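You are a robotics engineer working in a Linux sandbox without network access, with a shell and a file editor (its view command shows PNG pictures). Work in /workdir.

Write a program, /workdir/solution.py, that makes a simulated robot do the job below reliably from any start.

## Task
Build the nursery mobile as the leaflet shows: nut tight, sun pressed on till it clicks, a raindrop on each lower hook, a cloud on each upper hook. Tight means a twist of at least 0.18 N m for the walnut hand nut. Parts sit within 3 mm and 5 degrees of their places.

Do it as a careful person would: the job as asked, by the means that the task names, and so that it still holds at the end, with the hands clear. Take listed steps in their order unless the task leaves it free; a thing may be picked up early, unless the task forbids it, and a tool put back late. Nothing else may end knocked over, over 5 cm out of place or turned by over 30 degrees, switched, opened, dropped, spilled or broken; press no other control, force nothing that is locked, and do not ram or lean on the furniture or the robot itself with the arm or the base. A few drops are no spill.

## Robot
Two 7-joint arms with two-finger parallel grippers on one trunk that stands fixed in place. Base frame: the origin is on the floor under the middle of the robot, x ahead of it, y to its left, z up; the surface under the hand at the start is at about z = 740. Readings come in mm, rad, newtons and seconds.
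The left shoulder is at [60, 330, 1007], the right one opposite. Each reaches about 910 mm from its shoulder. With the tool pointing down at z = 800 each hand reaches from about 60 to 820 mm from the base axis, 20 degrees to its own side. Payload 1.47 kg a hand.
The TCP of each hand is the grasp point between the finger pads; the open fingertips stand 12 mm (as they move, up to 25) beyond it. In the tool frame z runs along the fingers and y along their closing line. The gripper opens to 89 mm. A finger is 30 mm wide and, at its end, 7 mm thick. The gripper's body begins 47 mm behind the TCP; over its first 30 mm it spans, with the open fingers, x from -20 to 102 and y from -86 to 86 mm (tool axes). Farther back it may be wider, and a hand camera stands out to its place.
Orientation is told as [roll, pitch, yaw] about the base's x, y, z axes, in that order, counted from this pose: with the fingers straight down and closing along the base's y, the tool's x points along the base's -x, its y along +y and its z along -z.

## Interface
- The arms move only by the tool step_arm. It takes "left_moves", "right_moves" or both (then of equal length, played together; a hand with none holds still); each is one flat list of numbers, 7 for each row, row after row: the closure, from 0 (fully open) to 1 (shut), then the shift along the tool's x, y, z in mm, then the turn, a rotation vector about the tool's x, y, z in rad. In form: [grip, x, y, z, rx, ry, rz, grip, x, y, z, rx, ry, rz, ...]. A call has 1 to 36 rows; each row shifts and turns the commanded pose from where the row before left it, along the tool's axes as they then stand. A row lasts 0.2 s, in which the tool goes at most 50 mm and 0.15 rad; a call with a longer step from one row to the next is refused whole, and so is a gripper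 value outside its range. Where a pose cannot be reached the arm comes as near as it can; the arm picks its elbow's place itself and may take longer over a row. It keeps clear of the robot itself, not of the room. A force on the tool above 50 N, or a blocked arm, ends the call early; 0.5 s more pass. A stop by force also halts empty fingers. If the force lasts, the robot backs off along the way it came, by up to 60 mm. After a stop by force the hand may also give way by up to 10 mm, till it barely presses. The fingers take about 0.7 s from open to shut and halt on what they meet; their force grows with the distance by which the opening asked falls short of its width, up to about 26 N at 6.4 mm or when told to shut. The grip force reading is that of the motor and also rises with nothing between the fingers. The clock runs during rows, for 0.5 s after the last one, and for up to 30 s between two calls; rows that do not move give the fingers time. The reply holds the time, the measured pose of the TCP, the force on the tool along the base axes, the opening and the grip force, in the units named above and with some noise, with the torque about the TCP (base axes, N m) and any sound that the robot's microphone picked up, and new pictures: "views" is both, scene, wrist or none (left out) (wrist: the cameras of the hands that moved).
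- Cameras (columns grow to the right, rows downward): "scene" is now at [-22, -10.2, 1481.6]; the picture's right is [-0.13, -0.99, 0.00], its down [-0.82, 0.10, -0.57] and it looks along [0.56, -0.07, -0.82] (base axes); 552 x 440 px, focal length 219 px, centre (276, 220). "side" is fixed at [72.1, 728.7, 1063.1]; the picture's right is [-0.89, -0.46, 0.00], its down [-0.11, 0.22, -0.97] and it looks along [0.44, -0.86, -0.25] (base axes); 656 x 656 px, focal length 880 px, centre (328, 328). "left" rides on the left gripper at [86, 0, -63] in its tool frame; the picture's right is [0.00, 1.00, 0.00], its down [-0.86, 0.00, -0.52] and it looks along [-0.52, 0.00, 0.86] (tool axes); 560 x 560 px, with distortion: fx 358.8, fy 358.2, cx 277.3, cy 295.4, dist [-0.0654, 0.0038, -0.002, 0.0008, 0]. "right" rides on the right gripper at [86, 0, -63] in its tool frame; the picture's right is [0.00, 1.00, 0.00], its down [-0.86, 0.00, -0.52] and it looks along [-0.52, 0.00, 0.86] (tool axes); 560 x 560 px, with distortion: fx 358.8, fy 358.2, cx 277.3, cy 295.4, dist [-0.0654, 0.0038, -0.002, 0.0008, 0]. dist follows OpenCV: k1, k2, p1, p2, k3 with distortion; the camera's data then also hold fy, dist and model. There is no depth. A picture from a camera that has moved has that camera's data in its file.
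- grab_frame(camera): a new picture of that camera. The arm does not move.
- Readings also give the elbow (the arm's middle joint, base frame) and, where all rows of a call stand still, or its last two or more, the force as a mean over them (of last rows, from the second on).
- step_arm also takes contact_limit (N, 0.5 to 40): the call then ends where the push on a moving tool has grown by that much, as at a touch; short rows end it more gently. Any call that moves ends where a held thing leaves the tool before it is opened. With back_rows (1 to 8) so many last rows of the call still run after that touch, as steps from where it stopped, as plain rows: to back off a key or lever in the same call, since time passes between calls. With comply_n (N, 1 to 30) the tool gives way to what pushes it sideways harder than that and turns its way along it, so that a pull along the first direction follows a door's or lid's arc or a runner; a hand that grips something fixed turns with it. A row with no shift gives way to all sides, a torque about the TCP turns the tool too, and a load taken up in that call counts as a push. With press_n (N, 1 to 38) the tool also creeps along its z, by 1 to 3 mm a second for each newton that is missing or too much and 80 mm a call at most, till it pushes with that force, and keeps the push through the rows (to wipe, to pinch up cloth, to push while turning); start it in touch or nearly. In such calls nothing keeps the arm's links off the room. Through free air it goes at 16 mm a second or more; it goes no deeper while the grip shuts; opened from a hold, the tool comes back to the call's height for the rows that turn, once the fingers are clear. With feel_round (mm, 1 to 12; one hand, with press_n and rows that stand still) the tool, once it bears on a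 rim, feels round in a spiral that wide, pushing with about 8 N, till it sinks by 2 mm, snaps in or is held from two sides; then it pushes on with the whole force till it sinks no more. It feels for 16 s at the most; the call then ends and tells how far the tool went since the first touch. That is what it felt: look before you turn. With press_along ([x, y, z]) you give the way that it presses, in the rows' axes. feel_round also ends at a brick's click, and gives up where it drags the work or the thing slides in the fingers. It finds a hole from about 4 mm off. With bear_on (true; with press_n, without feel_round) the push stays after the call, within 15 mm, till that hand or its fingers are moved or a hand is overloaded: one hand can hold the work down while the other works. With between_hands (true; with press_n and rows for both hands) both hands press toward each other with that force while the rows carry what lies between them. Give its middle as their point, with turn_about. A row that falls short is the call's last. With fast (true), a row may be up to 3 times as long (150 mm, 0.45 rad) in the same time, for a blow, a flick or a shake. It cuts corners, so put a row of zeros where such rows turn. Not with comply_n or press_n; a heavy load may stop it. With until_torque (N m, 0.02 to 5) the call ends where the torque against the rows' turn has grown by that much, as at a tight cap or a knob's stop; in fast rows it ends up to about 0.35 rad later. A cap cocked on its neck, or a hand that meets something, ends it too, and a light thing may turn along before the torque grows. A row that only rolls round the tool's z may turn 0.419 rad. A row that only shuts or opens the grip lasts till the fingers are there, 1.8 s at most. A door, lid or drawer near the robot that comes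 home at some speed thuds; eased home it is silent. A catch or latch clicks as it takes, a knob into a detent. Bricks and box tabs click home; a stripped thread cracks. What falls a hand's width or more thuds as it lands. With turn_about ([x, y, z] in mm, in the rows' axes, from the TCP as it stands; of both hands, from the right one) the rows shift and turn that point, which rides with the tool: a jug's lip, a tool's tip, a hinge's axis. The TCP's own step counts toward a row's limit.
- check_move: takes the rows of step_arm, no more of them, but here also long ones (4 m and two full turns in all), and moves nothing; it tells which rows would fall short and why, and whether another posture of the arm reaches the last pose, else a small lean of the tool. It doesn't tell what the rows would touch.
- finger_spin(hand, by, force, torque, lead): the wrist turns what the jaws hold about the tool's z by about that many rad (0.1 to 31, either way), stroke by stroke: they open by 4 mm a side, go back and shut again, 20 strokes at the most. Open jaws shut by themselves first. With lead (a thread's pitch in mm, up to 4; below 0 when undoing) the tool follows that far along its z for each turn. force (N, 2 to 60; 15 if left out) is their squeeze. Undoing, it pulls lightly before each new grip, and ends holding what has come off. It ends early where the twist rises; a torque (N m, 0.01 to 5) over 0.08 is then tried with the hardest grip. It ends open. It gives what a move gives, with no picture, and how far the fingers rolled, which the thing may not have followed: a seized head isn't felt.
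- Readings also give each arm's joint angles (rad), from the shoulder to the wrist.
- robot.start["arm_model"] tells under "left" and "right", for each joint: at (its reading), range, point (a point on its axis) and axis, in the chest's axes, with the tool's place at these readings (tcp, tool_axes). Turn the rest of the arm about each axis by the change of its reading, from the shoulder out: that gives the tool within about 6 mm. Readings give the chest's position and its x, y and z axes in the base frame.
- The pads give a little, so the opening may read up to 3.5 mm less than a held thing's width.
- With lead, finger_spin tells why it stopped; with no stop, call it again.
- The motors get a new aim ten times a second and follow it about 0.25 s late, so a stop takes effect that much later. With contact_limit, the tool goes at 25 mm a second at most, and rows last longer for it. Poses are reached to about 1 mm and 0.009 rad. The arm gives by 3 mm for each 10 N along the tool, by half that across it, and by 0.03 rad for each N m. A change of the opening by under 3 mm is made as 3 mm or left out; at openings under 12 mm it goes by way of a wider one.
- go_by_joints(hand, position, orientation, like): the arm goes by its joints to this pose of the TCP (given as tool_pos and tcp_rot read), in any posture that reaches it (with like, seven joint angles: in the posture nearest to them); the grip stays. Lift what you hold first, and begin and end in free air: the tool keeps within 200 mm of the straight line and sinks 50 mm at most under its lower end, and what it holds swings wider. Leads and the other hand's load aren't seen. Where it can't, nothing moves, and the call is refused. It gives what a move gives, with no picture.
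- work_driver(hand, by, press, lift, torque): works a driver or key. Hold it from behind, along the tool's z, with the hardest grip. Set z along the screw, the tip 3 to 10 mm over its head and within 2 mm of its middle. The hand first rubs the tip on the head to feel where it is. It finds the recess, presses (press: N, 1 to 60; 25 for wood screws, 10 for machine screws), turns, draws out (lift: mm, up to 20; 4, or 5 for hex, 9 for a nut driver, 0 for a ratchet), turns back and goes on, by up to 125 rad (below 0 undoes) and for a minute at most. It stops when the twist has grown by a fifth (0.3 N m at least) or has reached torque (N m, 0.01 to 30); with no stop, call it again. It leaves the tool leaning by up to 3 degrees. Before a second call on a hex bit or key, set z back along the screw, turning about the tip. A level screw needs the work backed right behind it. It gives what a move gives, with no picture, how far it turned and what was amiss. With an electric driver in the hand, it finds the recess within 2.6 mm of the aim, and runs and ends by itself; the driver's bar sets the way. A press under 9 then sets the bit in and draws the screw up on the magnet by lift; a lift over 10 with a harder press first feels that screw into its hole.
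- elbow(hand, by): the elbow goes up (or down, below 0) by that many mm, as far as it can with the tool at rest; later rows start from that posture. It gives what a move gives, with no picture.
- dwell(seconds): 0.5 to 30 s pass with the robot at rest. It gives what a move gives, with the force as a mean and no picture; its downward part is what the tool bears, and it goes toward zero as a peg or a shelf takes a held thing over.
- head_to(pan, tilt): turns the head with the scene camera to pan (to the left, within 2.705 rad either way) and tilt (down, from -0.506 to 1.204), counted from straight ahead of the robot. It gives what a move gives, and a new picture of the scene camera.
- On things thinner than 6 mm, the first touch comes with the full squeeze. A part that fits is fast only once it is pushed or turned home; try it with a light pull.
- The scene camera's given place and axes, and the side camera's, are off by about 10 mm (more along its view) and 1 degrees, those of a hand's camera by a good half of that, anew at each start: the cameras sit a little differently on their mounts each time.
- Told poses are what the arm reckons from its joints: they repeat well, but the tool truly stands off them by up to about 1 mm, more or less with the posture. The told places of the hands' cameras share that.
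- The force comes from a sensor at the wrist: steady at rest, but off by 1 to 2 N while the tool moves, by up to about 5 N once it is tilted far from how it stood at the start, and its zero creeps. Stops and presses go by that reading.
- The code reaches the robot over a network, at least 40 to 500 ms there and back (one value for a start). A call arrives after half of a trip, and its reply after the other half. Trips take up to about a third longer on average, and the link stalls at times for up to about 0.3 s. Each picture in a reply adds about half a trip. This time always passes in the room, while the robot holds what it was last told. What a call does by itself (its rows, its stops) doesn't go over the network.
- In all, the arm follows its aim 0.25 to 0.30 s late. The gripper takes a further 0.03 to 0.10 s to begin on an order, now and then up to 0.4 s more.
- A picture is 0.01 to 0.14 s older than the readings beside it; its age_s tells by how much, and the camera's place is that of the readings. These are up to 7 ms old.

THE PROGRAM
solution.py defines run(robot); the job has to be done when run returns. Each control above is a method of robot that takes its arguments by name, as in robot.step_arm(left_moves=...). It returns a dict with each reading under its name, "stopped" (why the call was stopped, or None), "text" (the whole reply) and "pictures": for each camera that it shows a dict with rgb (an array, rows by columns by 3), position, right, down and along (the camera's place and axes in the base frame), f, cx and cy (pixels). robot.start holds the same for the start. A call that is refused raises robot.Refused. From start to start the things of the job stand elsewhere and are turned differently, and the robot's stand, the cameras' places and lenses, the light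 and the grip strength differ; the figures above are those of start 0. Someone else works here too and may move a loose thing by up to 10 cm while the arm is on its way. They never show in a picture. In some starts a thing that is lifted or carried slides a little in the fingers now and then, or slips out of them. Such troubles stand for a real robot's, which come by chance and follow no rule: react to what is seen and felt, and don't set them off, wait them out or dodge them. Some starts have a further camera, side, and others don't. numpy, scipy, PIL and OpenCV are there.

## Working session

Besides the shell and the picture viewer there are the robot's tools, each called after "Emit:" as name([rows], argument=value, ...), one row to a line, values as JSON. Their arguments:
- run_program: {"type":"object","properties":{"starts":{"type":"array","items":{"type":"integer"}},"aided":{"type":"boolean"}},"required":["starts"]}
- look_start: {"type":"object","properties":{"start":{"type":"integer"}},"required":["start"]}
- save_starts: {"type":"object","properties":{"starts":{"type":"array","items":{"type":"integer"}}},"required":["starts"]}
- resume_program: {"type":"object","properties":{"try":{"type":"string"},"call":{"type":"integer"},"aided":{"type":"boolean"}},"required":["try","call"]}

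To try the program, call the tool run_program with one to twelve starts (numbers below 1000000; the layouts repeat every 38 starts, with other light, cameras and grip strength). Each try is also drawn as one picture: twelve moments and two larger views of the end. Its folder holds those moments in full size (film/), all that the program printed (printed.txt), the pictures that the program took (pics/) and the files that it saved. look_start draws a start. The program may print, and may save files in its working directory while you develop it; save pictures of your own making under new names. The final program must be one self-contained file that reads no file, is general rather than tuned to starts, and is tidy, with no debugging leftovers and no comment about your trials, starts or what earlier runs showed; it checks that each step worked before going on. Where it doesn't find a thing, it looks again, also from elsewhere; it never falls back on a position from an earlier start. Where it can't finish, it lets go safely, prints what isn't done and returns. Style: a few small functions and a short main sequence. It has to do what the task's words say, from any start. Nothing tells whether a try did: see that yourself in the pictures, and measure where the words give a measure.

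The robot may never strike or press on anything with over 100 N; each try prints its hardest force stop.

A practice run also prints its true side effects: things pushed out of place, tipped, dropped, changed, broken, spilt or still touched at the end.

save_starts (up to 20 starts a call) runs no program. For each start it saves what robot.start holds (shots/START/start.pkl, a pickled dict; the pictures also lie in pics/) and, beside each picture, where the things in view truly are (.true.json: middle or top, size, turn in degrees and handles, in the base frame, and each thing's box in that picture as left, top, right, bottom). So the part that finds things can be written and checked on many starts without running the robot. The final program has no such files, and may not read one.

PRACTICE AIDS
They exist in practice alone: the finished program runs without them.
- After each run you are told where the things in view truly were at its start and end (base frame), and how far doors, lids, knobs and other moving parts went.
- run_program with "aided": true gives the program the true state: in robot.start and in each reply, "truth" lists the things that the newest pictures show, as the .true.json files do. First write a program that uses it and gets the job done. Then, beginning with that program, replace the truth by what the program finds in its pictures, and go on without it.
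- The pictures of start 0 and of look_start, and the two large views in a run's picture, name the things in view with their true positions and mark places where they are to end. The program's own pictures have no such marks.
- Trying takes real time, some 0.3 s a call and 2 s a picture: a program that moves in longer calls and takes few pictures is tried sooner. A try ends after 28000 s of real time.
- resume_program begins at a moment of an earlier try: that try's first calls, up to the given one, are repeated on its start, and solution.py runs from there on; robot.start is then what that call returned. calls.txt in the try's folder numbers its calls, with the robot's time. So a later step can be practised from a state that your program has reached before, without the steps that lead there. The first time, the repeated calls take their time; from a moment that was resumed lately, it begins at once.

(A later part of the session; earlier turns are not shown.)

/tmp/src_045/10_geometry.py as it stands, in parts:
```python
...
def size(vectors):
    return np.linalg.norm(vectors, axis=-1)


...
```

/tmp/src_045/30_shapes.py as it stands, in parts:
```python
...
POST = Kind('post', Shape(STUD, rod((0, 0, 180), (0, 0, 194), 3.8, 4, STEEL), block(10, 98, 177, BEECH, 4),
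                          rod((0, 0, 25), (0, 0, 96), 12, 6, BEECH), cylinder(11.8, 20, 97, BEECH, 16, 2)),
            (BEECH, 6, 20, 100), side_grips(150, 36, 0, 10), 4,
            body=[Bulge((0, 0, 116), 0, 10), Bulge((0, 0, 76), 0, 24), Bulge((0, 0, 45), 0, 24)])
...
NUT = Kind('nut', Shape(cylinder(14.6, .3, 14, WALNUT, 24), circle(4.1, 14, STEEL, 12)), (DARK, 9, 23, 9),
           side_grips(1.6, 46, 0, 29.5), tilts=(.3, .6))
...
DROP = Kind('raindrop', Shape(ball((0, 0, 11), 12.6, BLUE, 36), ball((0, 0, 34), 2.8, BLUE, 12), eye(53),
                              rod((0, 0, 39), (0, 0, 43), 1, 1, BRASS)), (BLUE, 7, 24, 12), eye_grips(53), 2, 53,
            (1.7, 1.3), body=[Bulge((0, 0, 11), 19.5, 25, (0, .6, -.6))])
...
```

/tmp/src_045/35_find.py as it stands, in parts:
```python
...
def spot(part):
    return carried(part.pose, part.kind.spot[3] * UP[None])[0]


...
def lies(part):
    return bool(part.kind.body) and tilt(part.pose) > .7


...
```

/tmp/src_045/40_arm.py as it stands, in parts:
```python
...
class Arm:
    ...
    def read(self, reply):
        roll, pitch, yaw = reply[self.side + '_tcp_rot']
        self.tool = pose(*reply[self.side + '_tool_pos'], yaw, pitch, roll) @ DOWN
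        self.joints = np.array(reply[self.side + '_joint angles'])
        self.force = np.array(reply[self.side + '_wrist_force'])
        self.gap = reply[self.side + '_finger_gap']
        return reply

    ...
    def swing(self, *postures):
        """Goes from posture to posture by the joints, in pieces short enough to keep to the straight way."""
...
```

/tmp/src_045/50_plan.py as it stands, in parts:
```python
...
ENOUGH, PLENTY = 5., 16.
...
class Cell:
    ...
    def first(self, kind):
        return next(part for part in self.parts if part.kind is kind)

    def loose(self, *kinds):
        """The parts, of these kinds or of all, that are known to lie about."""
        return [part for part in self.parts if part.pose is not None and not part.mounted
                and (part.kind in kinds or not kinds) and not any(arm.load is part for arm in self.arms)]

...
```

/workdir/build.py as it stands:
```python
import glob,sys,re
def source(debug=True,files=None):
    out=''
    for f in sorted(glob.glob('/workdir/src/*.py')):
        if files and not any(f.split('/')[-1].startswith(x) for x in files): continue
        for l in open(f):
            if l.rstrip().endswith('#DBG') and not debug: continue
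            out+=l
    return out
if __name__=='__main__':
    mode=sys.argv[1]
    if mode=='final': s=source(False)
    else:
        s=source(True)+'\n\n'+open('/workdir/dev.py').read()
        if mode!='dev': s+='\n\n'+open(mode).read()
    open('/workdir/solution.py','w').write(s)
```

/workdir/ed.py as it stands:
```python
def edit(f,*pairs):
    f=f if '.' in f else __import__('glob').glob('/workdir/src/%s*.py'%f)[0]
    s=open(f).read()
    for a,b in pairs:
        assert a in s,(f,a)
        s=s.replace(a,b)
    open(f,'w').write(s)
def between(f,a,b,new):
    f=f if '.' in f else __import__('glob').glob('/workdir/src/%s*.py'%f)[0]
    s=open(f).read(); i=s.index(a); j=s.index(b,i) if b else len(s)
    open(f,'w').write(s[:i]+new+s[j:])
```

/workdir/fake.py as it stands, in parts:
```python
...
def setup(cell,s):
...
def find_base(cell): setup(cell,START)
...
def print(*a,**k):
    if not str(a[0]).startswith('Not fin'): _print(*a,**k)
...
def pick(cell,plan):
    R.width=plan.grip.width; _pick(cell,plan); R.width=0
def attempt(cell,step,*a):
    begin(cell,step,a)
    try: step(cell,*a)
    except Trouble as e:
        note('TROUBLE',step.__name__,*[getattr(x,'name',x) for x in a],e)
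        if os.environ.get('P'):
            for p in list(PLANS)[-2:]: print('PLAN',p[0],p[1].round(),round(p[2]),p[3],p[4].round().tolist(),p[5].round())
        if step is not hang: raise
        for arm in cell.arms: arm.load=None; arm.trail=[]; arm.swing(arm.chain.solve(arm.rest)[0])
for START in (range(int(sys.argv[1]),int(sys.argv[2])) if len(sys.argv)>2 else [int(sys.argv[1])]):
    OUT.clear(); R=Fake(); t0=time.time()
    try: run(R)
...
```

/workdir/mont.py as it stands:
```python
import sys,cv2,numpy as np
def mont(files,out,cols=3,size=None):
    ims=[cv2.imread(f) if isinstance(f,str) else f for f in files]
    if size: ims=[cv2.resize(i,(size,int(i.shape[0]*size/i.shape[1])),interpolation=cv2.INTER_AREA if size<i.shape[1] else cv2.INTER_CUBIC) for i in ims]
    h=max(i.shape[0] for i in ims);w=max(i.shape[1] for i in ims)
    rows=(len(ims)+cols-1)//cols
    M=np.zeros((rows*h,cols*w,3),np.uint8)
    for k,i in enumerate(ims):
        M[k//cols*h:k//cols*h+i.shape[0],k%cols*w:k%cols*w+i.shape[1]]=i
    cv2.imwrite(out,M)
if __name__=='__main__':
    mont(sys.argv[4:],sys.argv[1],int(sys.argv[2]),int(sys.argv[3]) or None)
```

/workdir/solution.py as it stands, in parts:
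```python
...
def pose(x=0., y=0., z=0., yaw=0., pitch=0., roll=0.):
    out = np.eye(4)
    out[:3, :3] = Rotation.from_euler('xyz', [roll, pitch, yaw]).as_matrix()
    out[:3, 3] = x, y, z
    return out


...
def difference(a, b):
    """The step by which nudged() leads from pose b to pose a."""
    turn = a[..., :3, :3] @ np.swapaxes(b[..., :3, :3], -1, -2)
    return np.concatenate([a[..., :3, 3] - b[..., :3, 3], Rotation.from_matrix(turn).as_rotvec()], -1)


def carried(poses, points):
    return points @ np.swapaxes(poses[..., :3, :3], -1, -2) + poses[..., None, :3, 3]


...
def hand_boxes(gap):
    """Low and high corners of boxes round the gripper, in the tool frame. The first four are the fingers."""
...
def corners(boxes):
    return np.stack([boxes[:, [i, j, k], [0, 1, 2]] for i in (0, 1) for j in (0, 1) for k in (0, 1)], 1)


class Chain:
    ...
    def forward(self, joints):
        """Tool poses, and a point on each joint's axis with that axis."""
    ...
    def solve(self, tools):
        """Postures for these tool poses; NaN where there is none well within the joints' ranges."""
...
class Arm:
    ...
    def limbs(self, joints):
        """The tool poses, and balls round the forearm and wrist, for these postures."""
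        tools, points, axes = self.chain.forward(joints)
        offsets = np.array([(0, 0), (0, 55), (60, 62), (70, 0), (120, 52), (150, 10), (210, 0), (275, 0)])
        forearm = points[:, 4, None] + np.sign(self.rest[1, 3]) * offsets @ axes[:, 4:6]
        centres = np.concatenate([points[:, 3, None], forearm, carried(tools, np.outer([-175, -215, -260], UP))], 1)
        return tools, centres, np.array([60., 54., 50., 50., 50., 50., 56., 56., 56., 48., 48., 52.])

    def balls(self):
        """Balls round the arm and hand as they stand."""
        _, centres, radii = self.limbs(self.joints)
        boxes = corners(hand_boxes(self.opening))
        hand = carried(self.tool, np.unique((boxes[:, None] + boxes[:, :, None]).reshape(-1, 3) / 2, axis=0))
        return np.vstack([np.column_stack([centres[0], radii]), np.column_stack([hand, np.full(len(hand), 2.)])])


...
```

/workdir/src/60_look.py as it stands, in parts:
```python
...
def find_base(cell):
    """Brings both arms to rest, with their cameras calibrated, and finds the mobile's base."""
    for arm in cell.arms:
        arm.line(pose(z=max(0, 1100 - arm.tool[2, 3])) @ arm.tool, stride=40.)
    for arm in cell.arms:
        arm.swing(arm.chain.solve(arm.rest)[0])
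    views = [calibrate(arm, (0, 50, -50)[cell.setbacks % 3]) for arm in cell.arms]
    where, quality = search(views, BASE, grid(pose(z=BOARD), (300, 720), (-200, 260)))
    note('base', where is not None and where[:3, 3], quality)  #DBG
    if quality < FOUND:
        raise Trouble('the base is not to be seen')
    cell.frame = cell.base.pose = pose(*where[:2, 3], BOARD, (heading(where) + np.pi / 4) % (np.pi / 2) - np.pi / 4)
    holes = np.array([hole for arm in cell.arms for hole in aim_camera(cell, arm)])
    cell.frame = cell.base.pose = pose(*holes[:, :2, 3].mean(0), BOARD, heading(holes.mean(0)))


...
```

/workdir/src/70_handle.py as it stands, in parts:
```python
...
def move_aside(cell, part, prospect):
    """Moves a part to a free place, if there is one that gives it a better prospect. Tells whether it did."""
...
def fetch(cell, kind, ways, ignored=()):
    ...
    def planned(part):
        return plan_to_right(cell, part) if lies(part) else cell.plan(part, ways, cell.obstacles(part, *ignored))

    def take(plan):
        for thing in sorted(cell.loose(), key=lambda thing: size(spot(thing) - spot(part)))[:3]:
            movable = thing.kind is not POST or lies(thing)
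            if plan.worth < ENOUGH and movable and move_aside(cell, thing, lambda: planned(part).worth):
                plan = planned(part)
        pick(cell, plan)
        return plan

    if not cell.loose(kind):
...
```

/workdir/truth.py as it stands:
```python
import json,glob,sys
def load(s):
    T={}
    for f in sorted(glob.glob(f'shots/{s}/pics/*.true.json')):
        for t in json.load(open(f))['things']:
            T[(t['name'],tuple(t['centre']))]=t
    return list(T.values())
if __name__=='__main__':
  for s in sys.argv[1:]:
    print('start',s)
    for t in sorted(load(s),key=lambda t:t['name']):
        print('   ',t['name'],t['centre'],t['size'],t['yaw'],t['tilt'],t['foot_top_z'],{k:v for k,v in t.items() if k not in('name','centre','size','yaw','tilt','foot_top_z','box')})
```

```bash
cd /workdir; cat > t35.py <<'E'
import pickle,glob,numpy as np
import solution as S
from scipy.spatial.distance import cdist
np.set_printoptions(precision=2,suppress=True,linewidth=200)
class R: pass
def raise_(a):
    # least-norm IK to z=1100
    q=a.joints.copy(); T=S.pose(z=max(0,1100-a.tool[2,3]))@a.chain.forward(q)[0][0]
    for _ in range(20):
        now,p,ax=a.chain.forward(q); e=S.difference(T[None],now)[0]*[1,1,1,300,300,300]
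        J=(np.concatenate([np.cross(ax,now[:,None,:3,3]-p),ax],2)*[1,1,1,300,300,300])[0].T
        q+=.5*np.linalg.pinv(J)@e
    return q,T
def stats(a,o,qs):
    q=np.vstack([np.linspace(x,y,20) for x,y in zip(qs,qs[1:])])
    tools,c,rad=a.limbs(q); p=a.chain.forward(q)[1]
    hand=S.carried(tools,S.corners(S.hand_boxes(89)).reshape(-1,3))
    sg=np.sign(a.rest[1,3]); out=np.maximum((sg*c[...,1]+rad).max(1),sg*p[:,2,1]+60)
    ob=o.balls()
    d=min((cdist(hand.reshape(-1,3),ob[:,:3])-ob[:,3]).min(),((cdist(c.reshape(-1,3),ob[:,:3])-ob[:,3]).min(1).reshape(len(q),-1)-rad).min())
    return 'out0 %.0f max %.0f (+%.0f) low %.0f other %.0f'%(out[0],out.max(),out.max()-max(out[0],442),hand[...,2].min(),d)
for n in list(range(40))+[115,127]:
    r=R(); r.start=pickle.load(open(f'shots/{n}/start.pkl','rb'))
    A=[S.Arm(r,s) for s in ('left','right')]
    for a in A: a.joints,a.tool=raise_(a)
    for a,o in (A,A[::-1]):
        rest=a.chain.solve(a.rest)[0]
        via=a.chain.solve(S.pose(*a.tool[:3,3],np.pi)@S.DOWN)[0]
        print(n,a.side,'| old',stats(a,o,[a.joints,rest]),'| new',stats(a,o,[a.joints,via,rest]))
        a.joints,a.tool=rest,a.rest
E
python t35.py
```

```text
0 left | old out0 430 max 442 (+0) low 1088 other 251 | new out0 430 max 442 (+0) low 1088 other 226
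0 right | old out0 438 max 442 (+-0) low 1088 other 403 | new out0 438 max 473 (+31) low 1088 other 403
1 left | old out0 453 max 455 (+3) low 1088 other 143 | new out0 453 max 453 (+0) low 1088 other 120
1 right | old out0 559 max 559 (+0) low 1088 other 389 | new out0 559 max 559 (+0) low 1088 other 365
2 left | old out0 438 max 443 (+1) low 1088 other 308 | new out0 438 max 442 (+0) low 1088 other 287
2 right | old out0 523 max 523 (+0) low 1061 other 420 | new out0 523 max 523 (+0) low 1019 other 475
3 left | old out0 465 max 465 (+0) low 1088 other 198 | new out0 465 max 465 (+0) low 1088 other 175
3 right | old out0 491 max 491 (+0) low 1088 other 296 | new out0 491 max 491 (+0) low 1088 other 274
4 left | old out0 483 max 483 (+0) low 1088 other 179 | new out0 483 max 483 (+0) low 1088 other 156
4 right | old out0 568 max 568 (+0) low 1088 other 399 | new out0 568 max 568 (+0) low 1088 other 375
5 left | old out0 504 max 504 (+0) low 1088 other 129 | new out0 504 max 504 (+0) low 1088 other 109
5 right | old out0 502 max 507 (+5) low 1088 other 332 | new out0 502 max 502 (+0) low 1088 other 307
6 left | old out0 422 max 442 (+-0) low 1088 other 119 | new out0 422 max 442 (+-0) low 1088 other 95
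6 right | old out0 505 max 509 (+4) low 1088 other 335 | new out0 505 max 505 (+0) low 1088 other 310
7 left | old out0 384 max 442 (+0) low 1088 other 281 | new out0 384 max 442 (+0) low 1088 other 259
7 right | old out0 436 max 442 (+-0) low 1087 other 409 | new out0 436 max 470 (+28) low 1087 other 409
8 left | old out0 417 max 442 (+-0) low 1088 other 197 | new out0 417 max 442 (+-0) low 1088 other 173
8 right | old out0 588 max 590 (+3) low 1088 other 431 | new out0 588 max 588 (+0) low 1088 other 397
9 left | old out0 422 max 442 (+-0) low 1088 other 191 | new out0 422 max 442 (+-0) low 1088 other 167
9 right | old out0 535 max 535 (+0) low 1088 other 465 | new out0 535 max 535 (+0) low 1088 other 439
10 left | old out0 437 max 442 (+0) low 1088 other 191 | new out0 437 max 442 (+-0) low 1088 other 167
10 right | old out0 494 max 494 (+0) low 1088 other 366 | new out0 494 max 494 (+0) low 1088 other 343
11 left | old out0 440 max 443 (+1) low 1088 other 224 | new out0 440 max 442 (+0) low 1088 other 201
11 right | old out0 495 max 495 (+0) low 1088 other 398 | new out0 495 max 495 (+0) low 1088 other 374
12 left | old out0 488 max 491 (+3) low 1088 other 177 | new out0 488 max 488 (+0) low 1088 other 154
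12 right | old out0 435 max 448 (+6) low 1088 other 312 | new out0 435 max 442 (+0) low 1088 other 289
13 left | old out0 500 max 500 (+0) low 1088 other 194 | new out0 500 max 500 (+0) low 1088 other 173
13 right | old out0 459 max 459 (+1) low 1088 other 270 | new out0 459 max 459 (+0) low 1088 other 249
14 left | old out0 428 max 442 (+0) low 1088 other 170 | new out0 428 max 442 (+0) low 1088 other 146
14 right | old out0 478 max 483 (+5) low 1088 other 377 | new out0 478 max 478 (+0) low 1088 other 353
15 left | old out0 480 max 481 (+0) low 1088 other 128 | new out0 480 max 480 (+0) low 1088 other 107
15 right | old out0 531 max 531 (+0) low 1088 other 358 | new out0 531 max 531 (+0) low 1088 other 334
16 left | old out0 613 max 613 (+0) low 1089 other 158 | new out0 613 max 613 (+0) low 1089 other 138
16 right | old out0 424 max 442 (+0) low 1088 other 230 | new out0 424 max 442 (+0) low 1088 other 208
17 left | old out0 454 max 454 (+0) low 1088 other 215 | new out0 454 max 454 (+0) low 1088 other 191
17 right | old out0 477 max 477 (+0) low 1089 other 354 | new out0 477 max 477 (+0) low 1089 other 331
18 left | old out0 443 max 444 (+1) low 1088 other 131 | new out0 443 max 443 (+0) low 1088 other 107
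18 right | old out0 429 max 445 (+3) low 1088 other 307 | new out0 429 max 442 (+-0) low 1088 other 285
19 left | old out0 456 max 456 (+0) low 1088 other 157 | new out0 456 max 456 (+0) low 1088 other 134
19 right | old out0 488 max 488 (+0) low 1088 other 286 | new out0 488 max 488 (+0) low 1088 other 264
20 left | old out0 446 max 446 (+0) low 1088 other 147 | new out0 446 max 446 (+0) low 1088 other 125
20 right | old out0 494 max 494 (+0) low 1088 other 295 | new out0 494 max 494 (+0) low 1088 other 273
21 left | old out0 432 max 442 (+0) low 1088 other 121 | new out0 432 max 442 (+0) low 1088 other 97
21 right | old out0 478 max 489 (+11) low 1088 other 319 | new out0 478 max 478 (+0) low 1088 other 295
22 left | old out0 462 max 462 (+0) low 1088 other 234 | new out0 462 max 462 (+0) low 1088 other 210
22 right | old out0 481 max 482 (+1) low 1088 other 352 | new out0 481 max 481 (+0) low 1088 other 329
23 left | old out0 434 max 442 (+0) low 1088 other 175 | new out0 434 max 442 (+-0) low 1088 other 151
23 right | old out0 488 max 488 (+0) low 1088 other 359 | new out0 488 max 488 (+0) low 1088 other 336
24 left | old out0 476 max 476 (+0) low 1088 other 217 | new out0 476 max 476 (+0) low 1088 other 193
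24 right | old out0 407 max 442 (+-0) low 1088 other 292 | new out0 407 max 442 (+-0) low 1088 other 269
25 left | old out0 574 max 602 (+28) low 1088 other 285 | new out0 574 max 575 (+0) low 1088 other 275
25 right | old out0 486 max 486 (+0) low 1088 other 285 | new out0 486 max 486 (+0) low 1088 other 263
26 left | old out0 391 max 442 (+0) low 1088 other 208 | new out0 391 max 442 (+0) low 1088 other 185
26 right | old out0 520 max 520 (+0) low 1088 other 478 | new out0 520 max 520 (+0) low 1088 other 459
27 left | old out0 431 max 442 (+0) low 1089 other 146 | new out0 431 max 442 (+0) low 1089 other 122
27 right | old out0 510 max 512 (+2) low 1088 other 343 | new out0 510 max 510 (+0) low 1088 other 318
28 left | old out0 435 max 442 (+0) low 1088 other 138 | new out0 435 max 442 (+0) low 1088 other 114
28 right | old out0 492 max 499 (+7) low 1088 other 328 | new out0 492 max 492 (+0) low 1088 other 304
29 left | old out0 448 max 448 (+0) low 1088 other 180 | new out0 448 max 465 (+17) low 1088 other 192
29 right | old out0 410 max 442 (+-0) low 1088 other 201 | new out0 410 max 442 (+-0) low 1088 other 180
30 left | old out0 447 max 447 (+0) low 1087 other 148 | new out0 447 max 447 (+0) low 1087 other 124
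30 right | old out0 469 max 484 (+15) low 1088 other 313 | new out0 469 max 469 (+0) low 1088 other 289
31 left | old out0 420 max 442 (+0) low 1088 other 265 | new out0 420 max 442 (+0) low 1088 other 241
31 right | old out0 449 max 449 (+0) low 1088 other 421 | new out0 449 max 480 (+31) low 1088 other 421
32 left | old out0 438 max 442 (+0) low 1088 other 276 | new out0 438 max 442 (+0) low 1088 other 252
32 right | old out0 448 max 448 (+0) low 1088 other 414 | new out0 448 max 448 (+0) low 1069 other 464
33 left | old out0 453 max 455 (+3) low 1088 other 130 | new out0 453 max 453 (+0) low 1088 other 106
33 right | old out0 548 max 548 (+0) low 1087 other 377 | new out0 548 max 548 (+0) low 1087 other 353
34 left | old out0 421 max 442 (+0) low 1088 other 135 | new out0 421 max 442 (+0) low 1088 other 114
34 right | old out0 578 max 578 (+0) low 1088 other 422 | new out0 578 max 578 (+0) low 1088 other 392
35 left | old out0 473 max 473 (+0) low 1087 other 124 | new out0 473 max 473 (+0) low 1087 other 103
35 right | old out0 512 max 514 (+3) low 1088 other 340 | new out0 512 max 512 (+0) low 1088 other 316
36 left | old out0 427 max 442 (+-0) low 1087 other 180 | new out0 427 max 442 (+-0) low 1087 other 156
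36 right | old out0 547 max 547 (+0) low 1088 other 377 | new out0 547 max 547 (+0) low 1088 other 353
37 left | old out0 393 max 442 (+-0) low 1087 other 186 | new out0 393 max 442 (+-0) low 1087 other 165
37 right | old out0 597 max 597 (+0) low 1088 other 439 | new out0 597 max 597 (+0) low 1088 other 414
38 left | old out0 386 max 442 (+-0) low 1087 other 177 | new out0 386 max 442 (+-0) low 1086 other 154
38 right | old out0 577 max 577 (+0) low 1088 other 409 | new out0 577 max 577 (+0) low 1088 other 385
39 left | old out0 434 max 450 (+8) low 1088 other 199 | new out0 434 max 442 (+-0) low 1088 other 177
39 right | old out0 548 max 548 (+0) low 1089 other 407 | new out0 548 max 548 (+0) low 1089 other 384
115 left | old out0 459 max 465 (+6) low 1089 other 294 | new out0 459 max 459 (+0) low 1089 other 274
115 right | old out0 538 max 568 (+30) low 1088 other 478 | new out0 538 max 538 (+0) low 1088 other 451
127 left | old out0 456 max 456 (+0) low 1088 other 181 | new out0 456 max 456 (+0) low 1088 other 157
127 right | old out0 480 max 491 (+11) low 1088 other 319 | new out0 480 max 480 (+0) low 1088 other 295
```

```bash
cd /workdir; sed -i 's/out=np.maximum((sg\*c\[...,1\]+rad).max(1),sg\*p\[:,2,1\]+60)/out=np.maximum(np.maximum((sg*c[...,1]+rad).max(1),sg*p[:,2,1]+60),(sg*hand[...,1]).max(1))/' t35.py; sed -i 's/via=a.chain.solve(S.pose(\*a.tool\[:3,3\],np.pi)@S.DOWN)\[0\]/via=a.chain.solve(S.pose(X,Y*a.rest[1,3],Z,np.pi)@S.DOWN)[0]/; s/^class R: pass/import sys\nX,Y,Z=map(float,sys.argv[1:4])\nclass R: pass/' t35.py; for v in "480 .75 1200" "520 .8 1230" "450 .8 1180"; do echo $v; python t35.py $v | awk '{split($0,a,"|"); n=split(a[3],b," "); g=b[6]; gsub(/[(+)]/,"",g); if (g+0>3 || b[8]<1070 || b[10]<100 || $1==115) print}'; done
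```

```text
480 .75 1200
2 right | old out0 523 max 523 (+0) low 1061 other 420 | new out0 523 max 523 (+0) low 1051 other 419
115 left | old out0 459 max 465 (+6) low 1089 other 294 | new out0 459 max 459 (+0) low 1089 other 294
115 right | old out0 538 max 568 (+30) low 1088 other 478 | new out0 538 max 538 (+1) low 1088 other 420
520 .8 1230
2 right | old out0 523 max 523 (+0) low 1061 other 420 | new out0 523 max 523 (+0) low 1063 other 452
115 left | old out0 459 max 465 (+6) low 1089 other 294 | new out0 459 max 459 (+0) low 1089 other 294
115 right | old out0 538 max 568 (+30) low 1088 other 478 | new out0 538 max 538 (+0) low 1088 other 432
450 .8 1180
2 right | old out0 523 max 523 (+0) low 1061 other 420 | new out0 523 max 523 (+0) low 1044 other 419
25 left | old out0 574 max 602 (+28) low 1088 other 285 | new out0 574 max 578 (+4) low 1088 other 212
115 left | old out0 459 max 465 (+6) low 1089 other 294 | new out0 459 max 459 (+0) low 1089 other 294
115 right | old out0 538 max 568 (+30) low 1088 other 478 | new out0 538 max 541 (+3) low 1088 other 428
```

```bash
cd /workdir; python - <<'E'
from ed import *
edit('60',('''    """Brings both arms to rest, with their cameras calibrated, and finds the mobile's base."""
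''','''    """Brings both arms to rest, with their cameras calibrated, and finds the mobile's base.

    The hands come to rest from ahead and inward, so that the elbows don't swing out toward a wall.
    """
'''),('''    for arm in cell.arms:
        arm.swing(arm.chain.solve(arm.rest)[0])
    views =''','''    for arm in cell.arms:
        arm.swing(*arm.chain.solve([pose(230, -.2 * arm.rest[1, 3]) @ arm.rest, arm.rest]))
    views ='''))
E
sed -n 30,200p fake.py; cat runs/046_start127/printed.txt; python truth.py 127 | cut -c1-110
```

```text
        if s.g[a]==0 and s.width: s.g[a]=s.width
        q=s.ch[a].solve(s.T[a])[0]
        if np.isnan(q).any(): note('UNREACHABLE',a,s.T[a][:3,3])
        else: s.q[a]=q
        return s.reply('as much as was asked' if k.get('contact_limit')==3. and s.g[a]<1 else None)
    width=0
def setup(cell,s):
    T=load(s)
    b=np.array([t for t in T if t['name']=='mobile post'][0]['centre'][:2])-[118,107]
    cell.frame=cell.base.pose=pose(*b,747,-.024); cell.holder.pose=pose(*(b+[118,107]),747,-.024)
    for t in T:
        k=NAMES[t['name']]; p=next(p for p in cell.parts if p.kind is k and p.pose is None)
        p.pose=pose(*t['centre'][:2],t['foot_top_z'][0],np.radians(t['yaw']))
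        if k is SMALL_CROSS: p.pose[2,3]=747
        if t['tilt']>45:
            p.pose=pose(*t['centre'],np.radians((t['yaw']+90)%180-90))@pose(roll=np.radians(t['tilt']))@pose(z=-HALF[k])
        elif t['tilt']>3: p.pose[2,3]=747
    for a in cell.arms: a.swing(a.chain.solve(a.rest)[0])
def find_base(cell): setup(cell,START)
def survey(cell):
    left, right = cell.arms; P=[p.pose for p in cell.parts]
    for p in cell.parts: p.pose=None
    for arm,x,y in [(right, 50, -120), (right, 50, -320), (right, -120, -320), (right, -120, -120),(left, -120, 60), (left, -100, 230), (left, 80, 230), (left, 50, 40)]:
        cell.look_at((cell.frame @ pose(x , y ))[:3, 3], 330, arm)
    for p,w in zip(cell.parts,P): p.pose=w
def check_hold(*a): pass
def learn_hold(*a): pass
def track(*a): pass
def ease_over(arm,seat):
    arm.glide(stirred(seat,pose(*(seat@arm.hold@pose(z=5))[:3,3],heading(seat)),[3.5,0,78,0,.22,0])[0]); arm.line(seat)
def confirm(c,a,p): p.mounted=True; return 0.
def refit(part,views): return part.pose,1.
Arm.look=lambda s:None
def begin(cell,step,arguments): note('===',step.__name__,*[getattr(a,'name',a) for a in arguments])
def watched(r): return r
_print=print
def print(*a,**k):
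    if not str(a[0]).startswith('Not fin'): _print(*a,**k)
import warnings; warnings.simplefilter('ignore')
_pick=pick
def pick(cell,plan):
    R.width=plan.grip.width; _pick(cell,plan); R.width=0
def attempt(cell,step,*a):
    begin(cell,step,a)
    try: step(cell,*a)
    except Trouble as e:
        note('TROUBLE',step.__name__,*[getattr(x,'name',x) for x in a],e)
        if os.environ.get('P'):
            for p in list(PLANS)[-2:]: print('PLAN',p[0],p[1].round(),round(p[2]),p[3],p[4].round().tolist(),p[5].round())
        if step is not hang: raise
        for arm in cell.arms: arm.load=None; arm.trail=[]; arm.swing(arm.chain.solve(arm.rest)[0])
for START in (range(int(sys.argv[1]),int(sys.argv[2])) if len(sys.argv)>2 else [int(sys.argv[1])]):
    OUT.clear(); R=Fake(); t0=time.time()
    try: run(R)
    except Exception: traceback.print_exc()
    W=[float(o.split('worth ')[1].split()[0]) for o in OUT if o.startswith('pick')]
    print(START,'calls',R.n,'picks',len(W),'low',sorted(W)[:4],'%.0fs'%(time.time()-t0),[o[:90] for o in OUT if 'TROUBLE' in o or 'UNREACH' in o or (os.environ.get('G') and o.startswith(os.environ['G']))],flush=True)
make_room: the fingers missed the nut
stack: there is no room to take the nut
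stack: there is no room to take the nut
stack: there is no room to take the nut
stack: there is no room to take the nut
stack: there is no room to take the nut
stack: there is no room to take the nut
Not finished, because there is no room to take the nut. Not in place: nut, sun, raindrop, cloud, raindrop, cloud, raindrop, cloud, raindrop, cloud.
start 127
    blue felt raindrop [382.0, 0.0, 779.0] [25.0, 25.0, 64.0] -4.0 0 [747.0, 811.0] {}
    blue felt raindrop [437.0, -87.0, 779.0] [25.0, 25.0, 64.0] 56.0 0 [747.0, 811.0] {}
    blue felt raindrop [370.0, -145.0, 779.0] [25.0, 25.0, 64.0] 23.0 0 [747.0, 811.0] {}
    blue felt raindrop [284.0, -109.0, 779.0] [25.0, 25.0, 64.0] 65.0 0 [747.0, 811.0] {}
    large hook cross [385.0, 284.0, 756.0] [195.0, 195.0, 17.0] -91.0 0 [747.0, 764.0] {}
    mobile post [578.0, 199.0, 852.0] [24.0, 24.0, 207.0] -91.0 0 [749.0, 956.0] {}
    red spacer ring [344.0, 54.0, 752.0] [28.0, 28.0, 10.0] 159.0 0 [747.0, 757.0] {}
    small hook cross [530.0, -110.0, 756.0] [108.0, 108.0, 18.0] -91.0 0 [746.0, 765.0] {}
    teal felt ring [566.0, 340.0, 752.0] [58.0, 58.0, 10.0] -91.0 0 [747.0, 757.0] {}
    walnut hand nut [447.0, -18.0, 754.0] [30.0, 30.0, 14.0] -32.0 0 [747.0, 761.0] {}
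    white felt cloud [424.0, -183.0, 774.0] [48.0, 22.0, 55.0] -86.0 0 [747.0, 802.0] {}
    white felt cloud [324.0, -248.0, 748.0] [48.0, 22.0, 55.0] -25.0 103 [727.0, 768.0] {}
    white felt cloud [465.0, -238.0, 767.0] [48.0, 22.0, 55.0] -7.0 0 [740.0, 795.0] {}
    white felt cloud [560.0, -203.0, 774.0] [48.0, 22.0, 55.0] 164.0 0 [747.0, 802.0] {}
    white spacer sleeve [548.0, 271.0, 769.0] [22.0, 22.0, 44.0] -17.0 0 [747.0, 791.0] {}
    yellow felt sun [587.0, -21.0, 762.0] [44.0, 44.0, 30.0] -91.0 0 [747.0, 777.0] {}
```

```bash
cd /workdir; cat src/30_shapes.py | sed -n 95,194p; sed -n 1,58p src/10_geometry.py
```

```text
    """Grips from above, straight or leaning, in which the fingertips reach down to this height."""
    return [grip(height + 15.5 * abs(lean), wide, tight, width, lean, (0, fingertip(width)), yaw)
            for lean in (0, .27, -.27)]


def eye_grips(height):
    """Grips that pinch the rim of an ornament's eye with a corner of the pads and leave its hole free."""
    return [grip(height, 20, 0, 2.4, lean, (20.3, 26)) for lean in (0, .3, -.3, .55, -.55)]


@dataclass(eq=False)
class Grip:
    """The tool's pose in the part's frame, the openings to come with and to hold with, and the part's width.

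    The part is raised straight up by the lift. After a short lift it is drawn out along the fingers.
    """
    tool: np.ndarray
    wide: float
    tight: float
    width: float
    lift: float = 80.


@dataclass
class Bulge:
    """A place to take a part by however it rests, and the ways that the hand may be turned there."""
    centre: tuple
    tight: float
    width: float
    turns: tuple = (0.,)


@dataclass(eq=False)
class Kind:
    """A sort of thing. Its spot (colour, inner and outer radius, height) is what gives it away from afar.

    A thing that can topple has the tilts at which it comes to rest, and may show another spot when it has fallen.
    The first of its bulges is the one to stand it up by; the post has more of those.
    """
    name: str
    shape: Shape
    spot: tuple
    grips: list = field(default_factory=list)
    symmetry: int = 0
    eye: float = 0.
    tilts: tuple = ()
    fallen: tuple = None
    body: tuple = ()
    spare_grips: list = field(default_factory=list)


@dataclass(eq=False)
class Part:
    kind: Kind
    pose: np.ndarray = None
    mounted: bool = False


STUD = np.vstack([rod((0, 0, 195), (0, 0, 205), 3.8, 6, STEEL), circle(3, 207, STEEL, 8)])
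SHAFT = Shape(STUD, block(10, 115, 178, BEECH, 5))
BASE = Kind('base', Shape(square(16.3, 24, DARK, 6), circle(64, 22, LIGHT, 24)), (DARK, 3, 18, 26), symmetry=4)
POST = Kind('post', Shape(STUD, rod((0, 0, 180), (0, 0, 194), 3.8, 4, STEEL), block(10, 98, 177, BEECH, 4),
                          rod((0, 0, 25), (0, 0, 96), 12, 6, BEECH), cylinder(11.8, 20, 97, BEECH, 16, 2)),
            (BEECH, 6, 20, 100), side_grips(150, 36, 0, 10), 4,
            body=[Bulge((0, 0, 116), 0, 10), Bulge((0, 0, 76), 0, 24), Bulge((0, 0, 45), 0, 24)])
HOLDER = Kind('holder', Shape(block(49.8, 0, 20, DARK)), (DARK, 19, 42, 15), symmetry=4)
FULL_HOLDER = replace(HOLDER, shape=Shape(HOLDER.shape.probes, moved(pose(z=2), POST.shape.probes)))
TEAL_RING = Kind('teal ring', Shape(cylinder(28.6, 0, 10, TEAL, 28)), (TEAL, 22, 37, 7),
                 [grip(5, 70, 55.5, 58, -.68, (10.5, 20))], tilts=(.3, .6, .9), spare_grips=side_grips(2, 70, 55, 58))
LARGE_CROSS = Kind('large cross', Shape(hooks(80, 0), square(10.5, 14, DARK, 4)), (DARK, 1, 11, 16),
                   side_grips(1.6, 46, 0, 33.5, np.pi / 4), 4, tilts=(.12, .25))
SLEEVE = Kind('sleeve', Shape(cylinder(10.8, 0, 44, WHITE), rod((0, 0, 4), (0, 0, 42), 11, 4, WHITE),
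                              circle(7.4, 44, DARK, 14)),
              (DARK, 3, 9.3, 46), side_grips(28, 38, 0, 22), tilts=(1.57,), fallen=(WHITE, 5, 30, 22),
              body=[Bulge((0, 0, 7), 0, 22)])
SMALL_CROSS = Kind('small cross', Shape(hooks(58, np.pi / 4), square(10.6, 14, DARK), cylinder(16.6, 0, 14, DARK)),
                   (DARK, 11, 26, 9), side_grips(1.6, 46, 0, 33.5), 4, tilts=(.15, .3))
RED_RING = Kind('red ring', Shape(cylinder(13.6, .2, 9.7, RED, 32), circle(7.7, 10, HOLLOW, 14)),
                (RED, 10, 21, 7), side_grips(1.5, 44, 0, 28), tilts=(.3, .6))
NUT = Kind('nut', Shape(cylinder(14.6, .3, 14, WALNUT, 24), circle(4.1, 14, STEEL, 12)), (DARK, 9, 23, 9),
           side_grips(1.6, 46, 0, 29.5), tilts=(.3, .6))
SUN = Kind('sun', Shape(ball((0, 0, 15), 16.4, YELLOW, 40),
                        *(moved(pose(yaw=turn), ball((18.4, 0, 15), 4.1, YELLOW)) for turn in angles(10))),
           (YELLOW, 12, 30, 15), side_grips(3.6, 58, 39.5, 43), 10, tilts=(.7, 1.5))
DROP = Kind('raindrop', Shape(ball((0, 0, 11), 12.6, BLUE, 36), ball((0, 0, 34), 2.8, BLUE, 12), eye(53),
                              rod((0, 0, 39), (0, 0, 43), 1, 1, BRASS)), (BLUE, 7, 24, 12), eye_grips(53), 2, 53,
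            (1.7, 1.3), body=[Bulge((0, 0, 11), 19.5, 25, (0, .6, -.6))])
CLOUD = Kind('cloud', Shape(ball((-14.5, 0, 9), 9.7, WHITE, 24), ball((14.5, 0, 9), 9.7, WHITE, 24),
                            ball((0, 0, 17.5), 10.7, WHITE, 36), eye(44), rod((0, 0, 30), (0, 0, 34), 1, 1, BRASS)),
             (WHITE, 6, 32, 12), eye_grips(44), 2, 44, (1.7, 1.3),
             body=[Bulge((0, 0, 9), 41, 48), Bulge((0, 0, 9), 38, 46, (.45, -.45)),
                   *(Bulge((x, 0, 12), 16, 24, (1.57,)) for x in (-18.5, 18.5))])

# The parts of the stack in the leaflet's order, with the heights over the post's foot where each is let go and ends.
STACK = {POST: (0, 0), TEAL_RING: (20, 20), LARGE_CROSS: (142, 98), SLEEVE: (112, 112), SMALL_CROSS: (156, 156),
         RED_RING: (170, 170), NUT: (187.2, 180), SUN: (199.4, 198)}
# For parts that need their own: the force that ends a push, its stride, and how far short of its seat it may end.
TOUCH = {POST: (6., 2., 9), RED_RING: (3.5, 2.5, 5), SUN: (1.5, 1., 4)}
# For each sort of ornament: its cross, the distance of the hooks' dips from the post, and the first hook's bearing.
HOOKS = {DROP: (LARGE_CROSS, 80, 0), CLOUD: (SMALL_CROSS, 58, np.pi / 4)}
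"""Builds the nursery mobile with both arms, guided by the hand cameras and the wrist force.

Lengths are in mm and angles in rad. A pose is a 4 x 4 matrix in the robot's base frame.
A part's own frame has its origin in the middle of its foot and z upward.
"""
import warnings
from contextlib import suppress
from dataclasses import dataclass, field, replace

import cv2
import numpy as np
from scipy.ndimage import gaussian_filter1d
from scipy.sparse.csgraph import dijkstra
from scipy.spatial.distance import cdist
from scipy.spatial.transform import Rotation

warnings.filterwarnings('ignore', 'Gimbal lock')

BOARD, TABLE = 747., 740.
WALL = -625.
DOWN = np.diag([-1., 1., -1., 1.])
UP = np.array([0., 0., 1.])


class Trouble(Exception):
    """A step did not work out as planned."""


# ---------------------------------------------------------------- poses

def pose(x=0., y=0., z=0., yaw=0., pitch=0., roll=0.):
    out = np.eye(4)
    out[:3, :3] = Rotation.from_euler('xyz', [roll, pitch, yaw]).as_matrix()
    out[:3, 3] = x, y, z
    return out


def nudged(start, steps):
    """The poses got by shifting start and turning it about its origin, in base axes."""
    steps = np.atleast_2d(steps)
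    out = np.tile(start, (len(steps), 1, 1))
    out[:, :3, 3] += steps[:, :3]
    out[:, :3, :3] = Rotation.from_rotvec(steps[:, 3:]).as_matrix() @ start[:3, :3]
    return out


def difference(a, b):
    """The step by which nudged() leads from pose b to pose a."""
    turn = a[..., :3, :3] @ np.swapaxes(b[..., :3, :3], -1, -2)
    return np.concatenate([a[..., :3, 3] - b[..., :3, 3], Rotation.from_matrix(turn).as_rotvec()], -1)


def carried(poses, points):
    return points @ np.swapaxes(poses[..., :3, :3], -1, -2) + poses[..., None, :3, 3]


def inverse(matrix):
    return np.linalg.inv(matrix)
```

```bash
cd /workdir; python - <<'E'
from ed import *
edit('70',('''    def take(plan):
        for thing in sorted(cell.loose(), key=lambda thing: size(spot(thing) - spot(part)))[:3]:
            movable = thing.kind is not POST or lies(thing)
            if plan.worth < ENOUGH and movable and move_aside(cell, thing, lambda: planned(part).worth):
                plan = planned(part)
        pick(cell, plan)
        return plan
''','''    def distance(thing):
        return size(spot(thing) - spot(part))

    def take(plan):
        """Where room is short, one thing is moved that makes it; where none does, the neighbours go one by one."""
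        near = sorted((thing for thing in cell.loose() if thing.kind is not POST or lies(thing)), key=distance)
        for thing in near[:3]:
            if plan.worth < ENOUGH and move_aside(cell, thing, lambda: planned(part).worth):
                plan = planned(part)
        for thing in near:
            if plan.worth < 0 < distance(thing) < 130 and move_aside(cell, thing, lambda: distance(thing) / 15):
                plan = planned(part)
        pick(cell, plan)
        return plan
'''))
E
python - <<'E'
s=open('/workdir/fake.py').read()
s=s.replace("def find_base(cell): setup(cell,START)","""def find_base(cell):
    setup(cell,START)
    if os.environ.get('CROWD'):
        cell.first(NUT).pose=pose(384,-81,747); cell.first(DROP).pose=pose(338,-55,747,.3)
        for p in cell.parts:
            if p.kind is DROP and abs(p.pose[0,3]-382)<1: p.pose=pose(338,-55,747,.3)""").replace("cell.first(NUT).pose=pose(384,-81,747); cell.first(DROP).pose=pose(338,-55,747,.3)","cell.first(NUT).pose=pose(384,-81,747)")
open('/workdir/fake.py','w').write(s)
E
export OMP_NUM_THREADS=1; CROWD=1 V=1 timeout 500 python fake.py 127 | grep -E "===|aside|pick|TROUBLE|calls" | cut -c1-200
```

```text
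=== find_base
=== survey
=== make_room
=== stack post
pick post left [578. 199. 749.] worth 15.17 grip 0
=== stack teal ring
aside teal ring [566. 340. 747.] 14.90 [277.9  6.3 747. ]
pick teal ring left [566. 340. 747.] worth 15.02 grip body
pick teal ring left [277.9  6.3 747. ] worth 14.90 grip 0
=== make_room
=== stack large cross
pick large cross left [385. 284. 747.] worth 15.24 grip 0
=== stack sleeve
pick sleeve left [548. 271. 747.] worth 15.28 grip 0
=== stack small cross
pick small cross right [ 530. -110. 747.] worth 14.63 grip 0
=== stack red ring
pick red ring left [344. 54. 747.] worth 13.87 grip 2
=== stack nut
pick nut left [384. -81. 747.] worth 11.14 grip 0
=== tighten
=== stack sun
pick sun right [587. -21. 747.] worth 9.44 grip 0
=== press_sun
=== hang raindrop 0
pick raindrop left [ 284. -109. 747.] worth 14.84 grip 2
=== hang raindrop 1
pick raindrop right [338. -55. 747.] worth 14.68 grip 2
=== hang raindrop 3
pick raindrop right [437. -87. 747.] worth 14.89 grip 2
=== hang raindrop 2
pick raindrop right [ 370. -145. 747.] worth 15.19 grip 2
=== hang cloud 2
pick cloud right [ 335.3 -223.7 754.2] worth 15.50 grip body
pick cloud left [ 300.  0. 1010.] worth 12.04 grip 0
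=== hang cloud 1
pick cloud left [ 560. -203. 747.] worth 14.52 grip 1
=== hang cloud 3
pick cloud right [ 424. -183. 747.] worth 15.00 grip 0
=== hang cloud 0
pick cloud right [ 465. -238. 740.] worth 15.36 grip 0
=== END cpu 18
127 calls 326 picks 18 low [9.44, 11.14, 12.04, 13.87] 17s []
```

```bash
cd /workdir; cat t33.py; cat off.py; cat t22.py | head -40; ls runs/046_start127/pics | tail -24; tail -5 runs/046_start127/calls.txt
```

```text
import sys,cv2,numpy as np
run=sys.argv[1]; ims=[]
for n in sys.argv[2:]:
    import glob
    f=glob.glob('runs/%s/pics/%03d_*.png'%(run,int(n)))[0]; im=cv2.resize(cv2.imread(f),(400,400),interpolation=cv2.INTER_AREA); cv2.putText(im,n,(3,14),0,.5,(0,0,255),1); ims.append(im)
while len(ims)%4: ims.append(ims[0]*0)
cv2.imwrite('/tmp/a.png',np.vstack([np.hstack(ims[i:i+4]) for i in range(0,len(ims),4)]))
import build,pickle,glob,time,sys
from mont import mont
exec(build.source()+open('/workdir/dev.py').read())
QUIET=[]
def note(*a):
    if a[0] not in QUIET: print(' '.join(fmt(x) for x in a))
def unpack(v):
    pic=dict(v['pic'],rgb=cv2.imdecode(v['pic']['png'],1)); return View(pic,v['tool'],v['mount'],v['gap'])
M=pickle.load(open('/workdir/mounts.pkl','rb'))
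S0=pickle.load(open('/workdir/shots/0/start.pkl','rb'))
class Rb: start=S0
np.set_printoptions(precision=2,suppress=True,linewidth=170)
def draw(v,sights_poses,box=None,f=3,pad=18,out=None):
    P=[]
    for sh,T in sights_poses:
        s,o,seen=v.outline(sh,T[None]); P.append(np.c_[s[0],unit(o[0])][seen[0]])
    P=np.vstack(P)
    if box is None:
        if not len(P): return np.zeros((out or 100,out or 100,3),np.uint8)
        c=(P[:,:2].min(0)+P[:,:2].max(0))/2; h=min(279,np.ptp(P[:,:2],axis=0).max()/2+pad); c=np.clip(c,h,559-h); box=np.r_[c-h,c+h].astype(int)
    if out: f=out/(box[2]-box[0])
    im=cv2.resize(np.ascontiguousarray(v.picture['rgb'][box[1]:box[3],box[0]:box[2],::-1]),None,fx=f,fy=f,interpolation=cv2.INTER_CUBIC)
    for x,y,nx,ny in P:
        a=(np.array([x,y])-box[:2]+.5)*f-.5; t=np.array([-ny,nx])*3
        cv2.line(im,tuple(((a-t)*16).astype(int).tolist()),tuple(((a+t)*16).astype(int).tolist()),(255,0,255),1,cv2.LINE_AA,4)
    return cv2.resize(im,(out,out)) if out else im
def label(im,t): cv2.putText(im,t,(3,12),0,.42,(0,0,255),1); return im
LOGS=sorted(glob.glob('/workdir/runs/02[01]*/log.pkl'))
# replays a step offline from a saved state, printing the postures of each swing
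import sys,os
src=open('fake.py').read().split('for START in')[0]
exec(src)
run_,idx=sys.argv[1],int(sys.argv[2])
old=pickle.load(open('runs/%s/state_%02d.pkl'%(run_,idx),'rb'))
R=Fake(); R.start={**S0,**old['start']}; R.ch={a:Chain(R.start['arm_model'][a],np.array(R.start['chest position'])) for a in('left','right')}
cell=Cell(R); cell.frame=old['frame']
for p,(w,m) in zip(things(cell),old['parts']): p.pose,p.mounted=w,m
for a,(m,o) in zip(cell.arms,old['arms']): a.mount,a.opening=m,o; a.swing(a.chain.solve(a.rest)[0])
if os.environ.get('PRE'): exec(os.environ['PRE'])
_sw=Arm.swing
def sw(s,*ps):
    for p in ps:
        T,P,_=s.chain.forward(p); print(s.side,'q',p.round(2),'tcp',T[0,:3,3].round(),'z',T[0,:3,2].round(2),'x',T[0,:3,0].round(2),'elbow',P[0,3].round(),'wrist',P[0,4].round(),P[0,6].round())
    _sw(s,*ps)
Arm.swing=sw
VERB=1
exec(sys.argv[3])
405_left.json
405_left.png
407_left.json
407_left.png
409_left.json
409_left.png
411_left.json
411_left.png
415_right.json
415_right.png
417_right.json
417_right.png
419_right.json
419_right.png
421_right.json
421_right.png
424_left.json
424_left.png
426_left.json
426_left.png
428_left.json
428_left.png
430_left.json
430_left.png
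377 807.9 s go_by_joints
378 809.5 s step_arm
379 811.6 s go_by_joints
380 813.3 s step_arm
381 835.1 s go_by_joints
```

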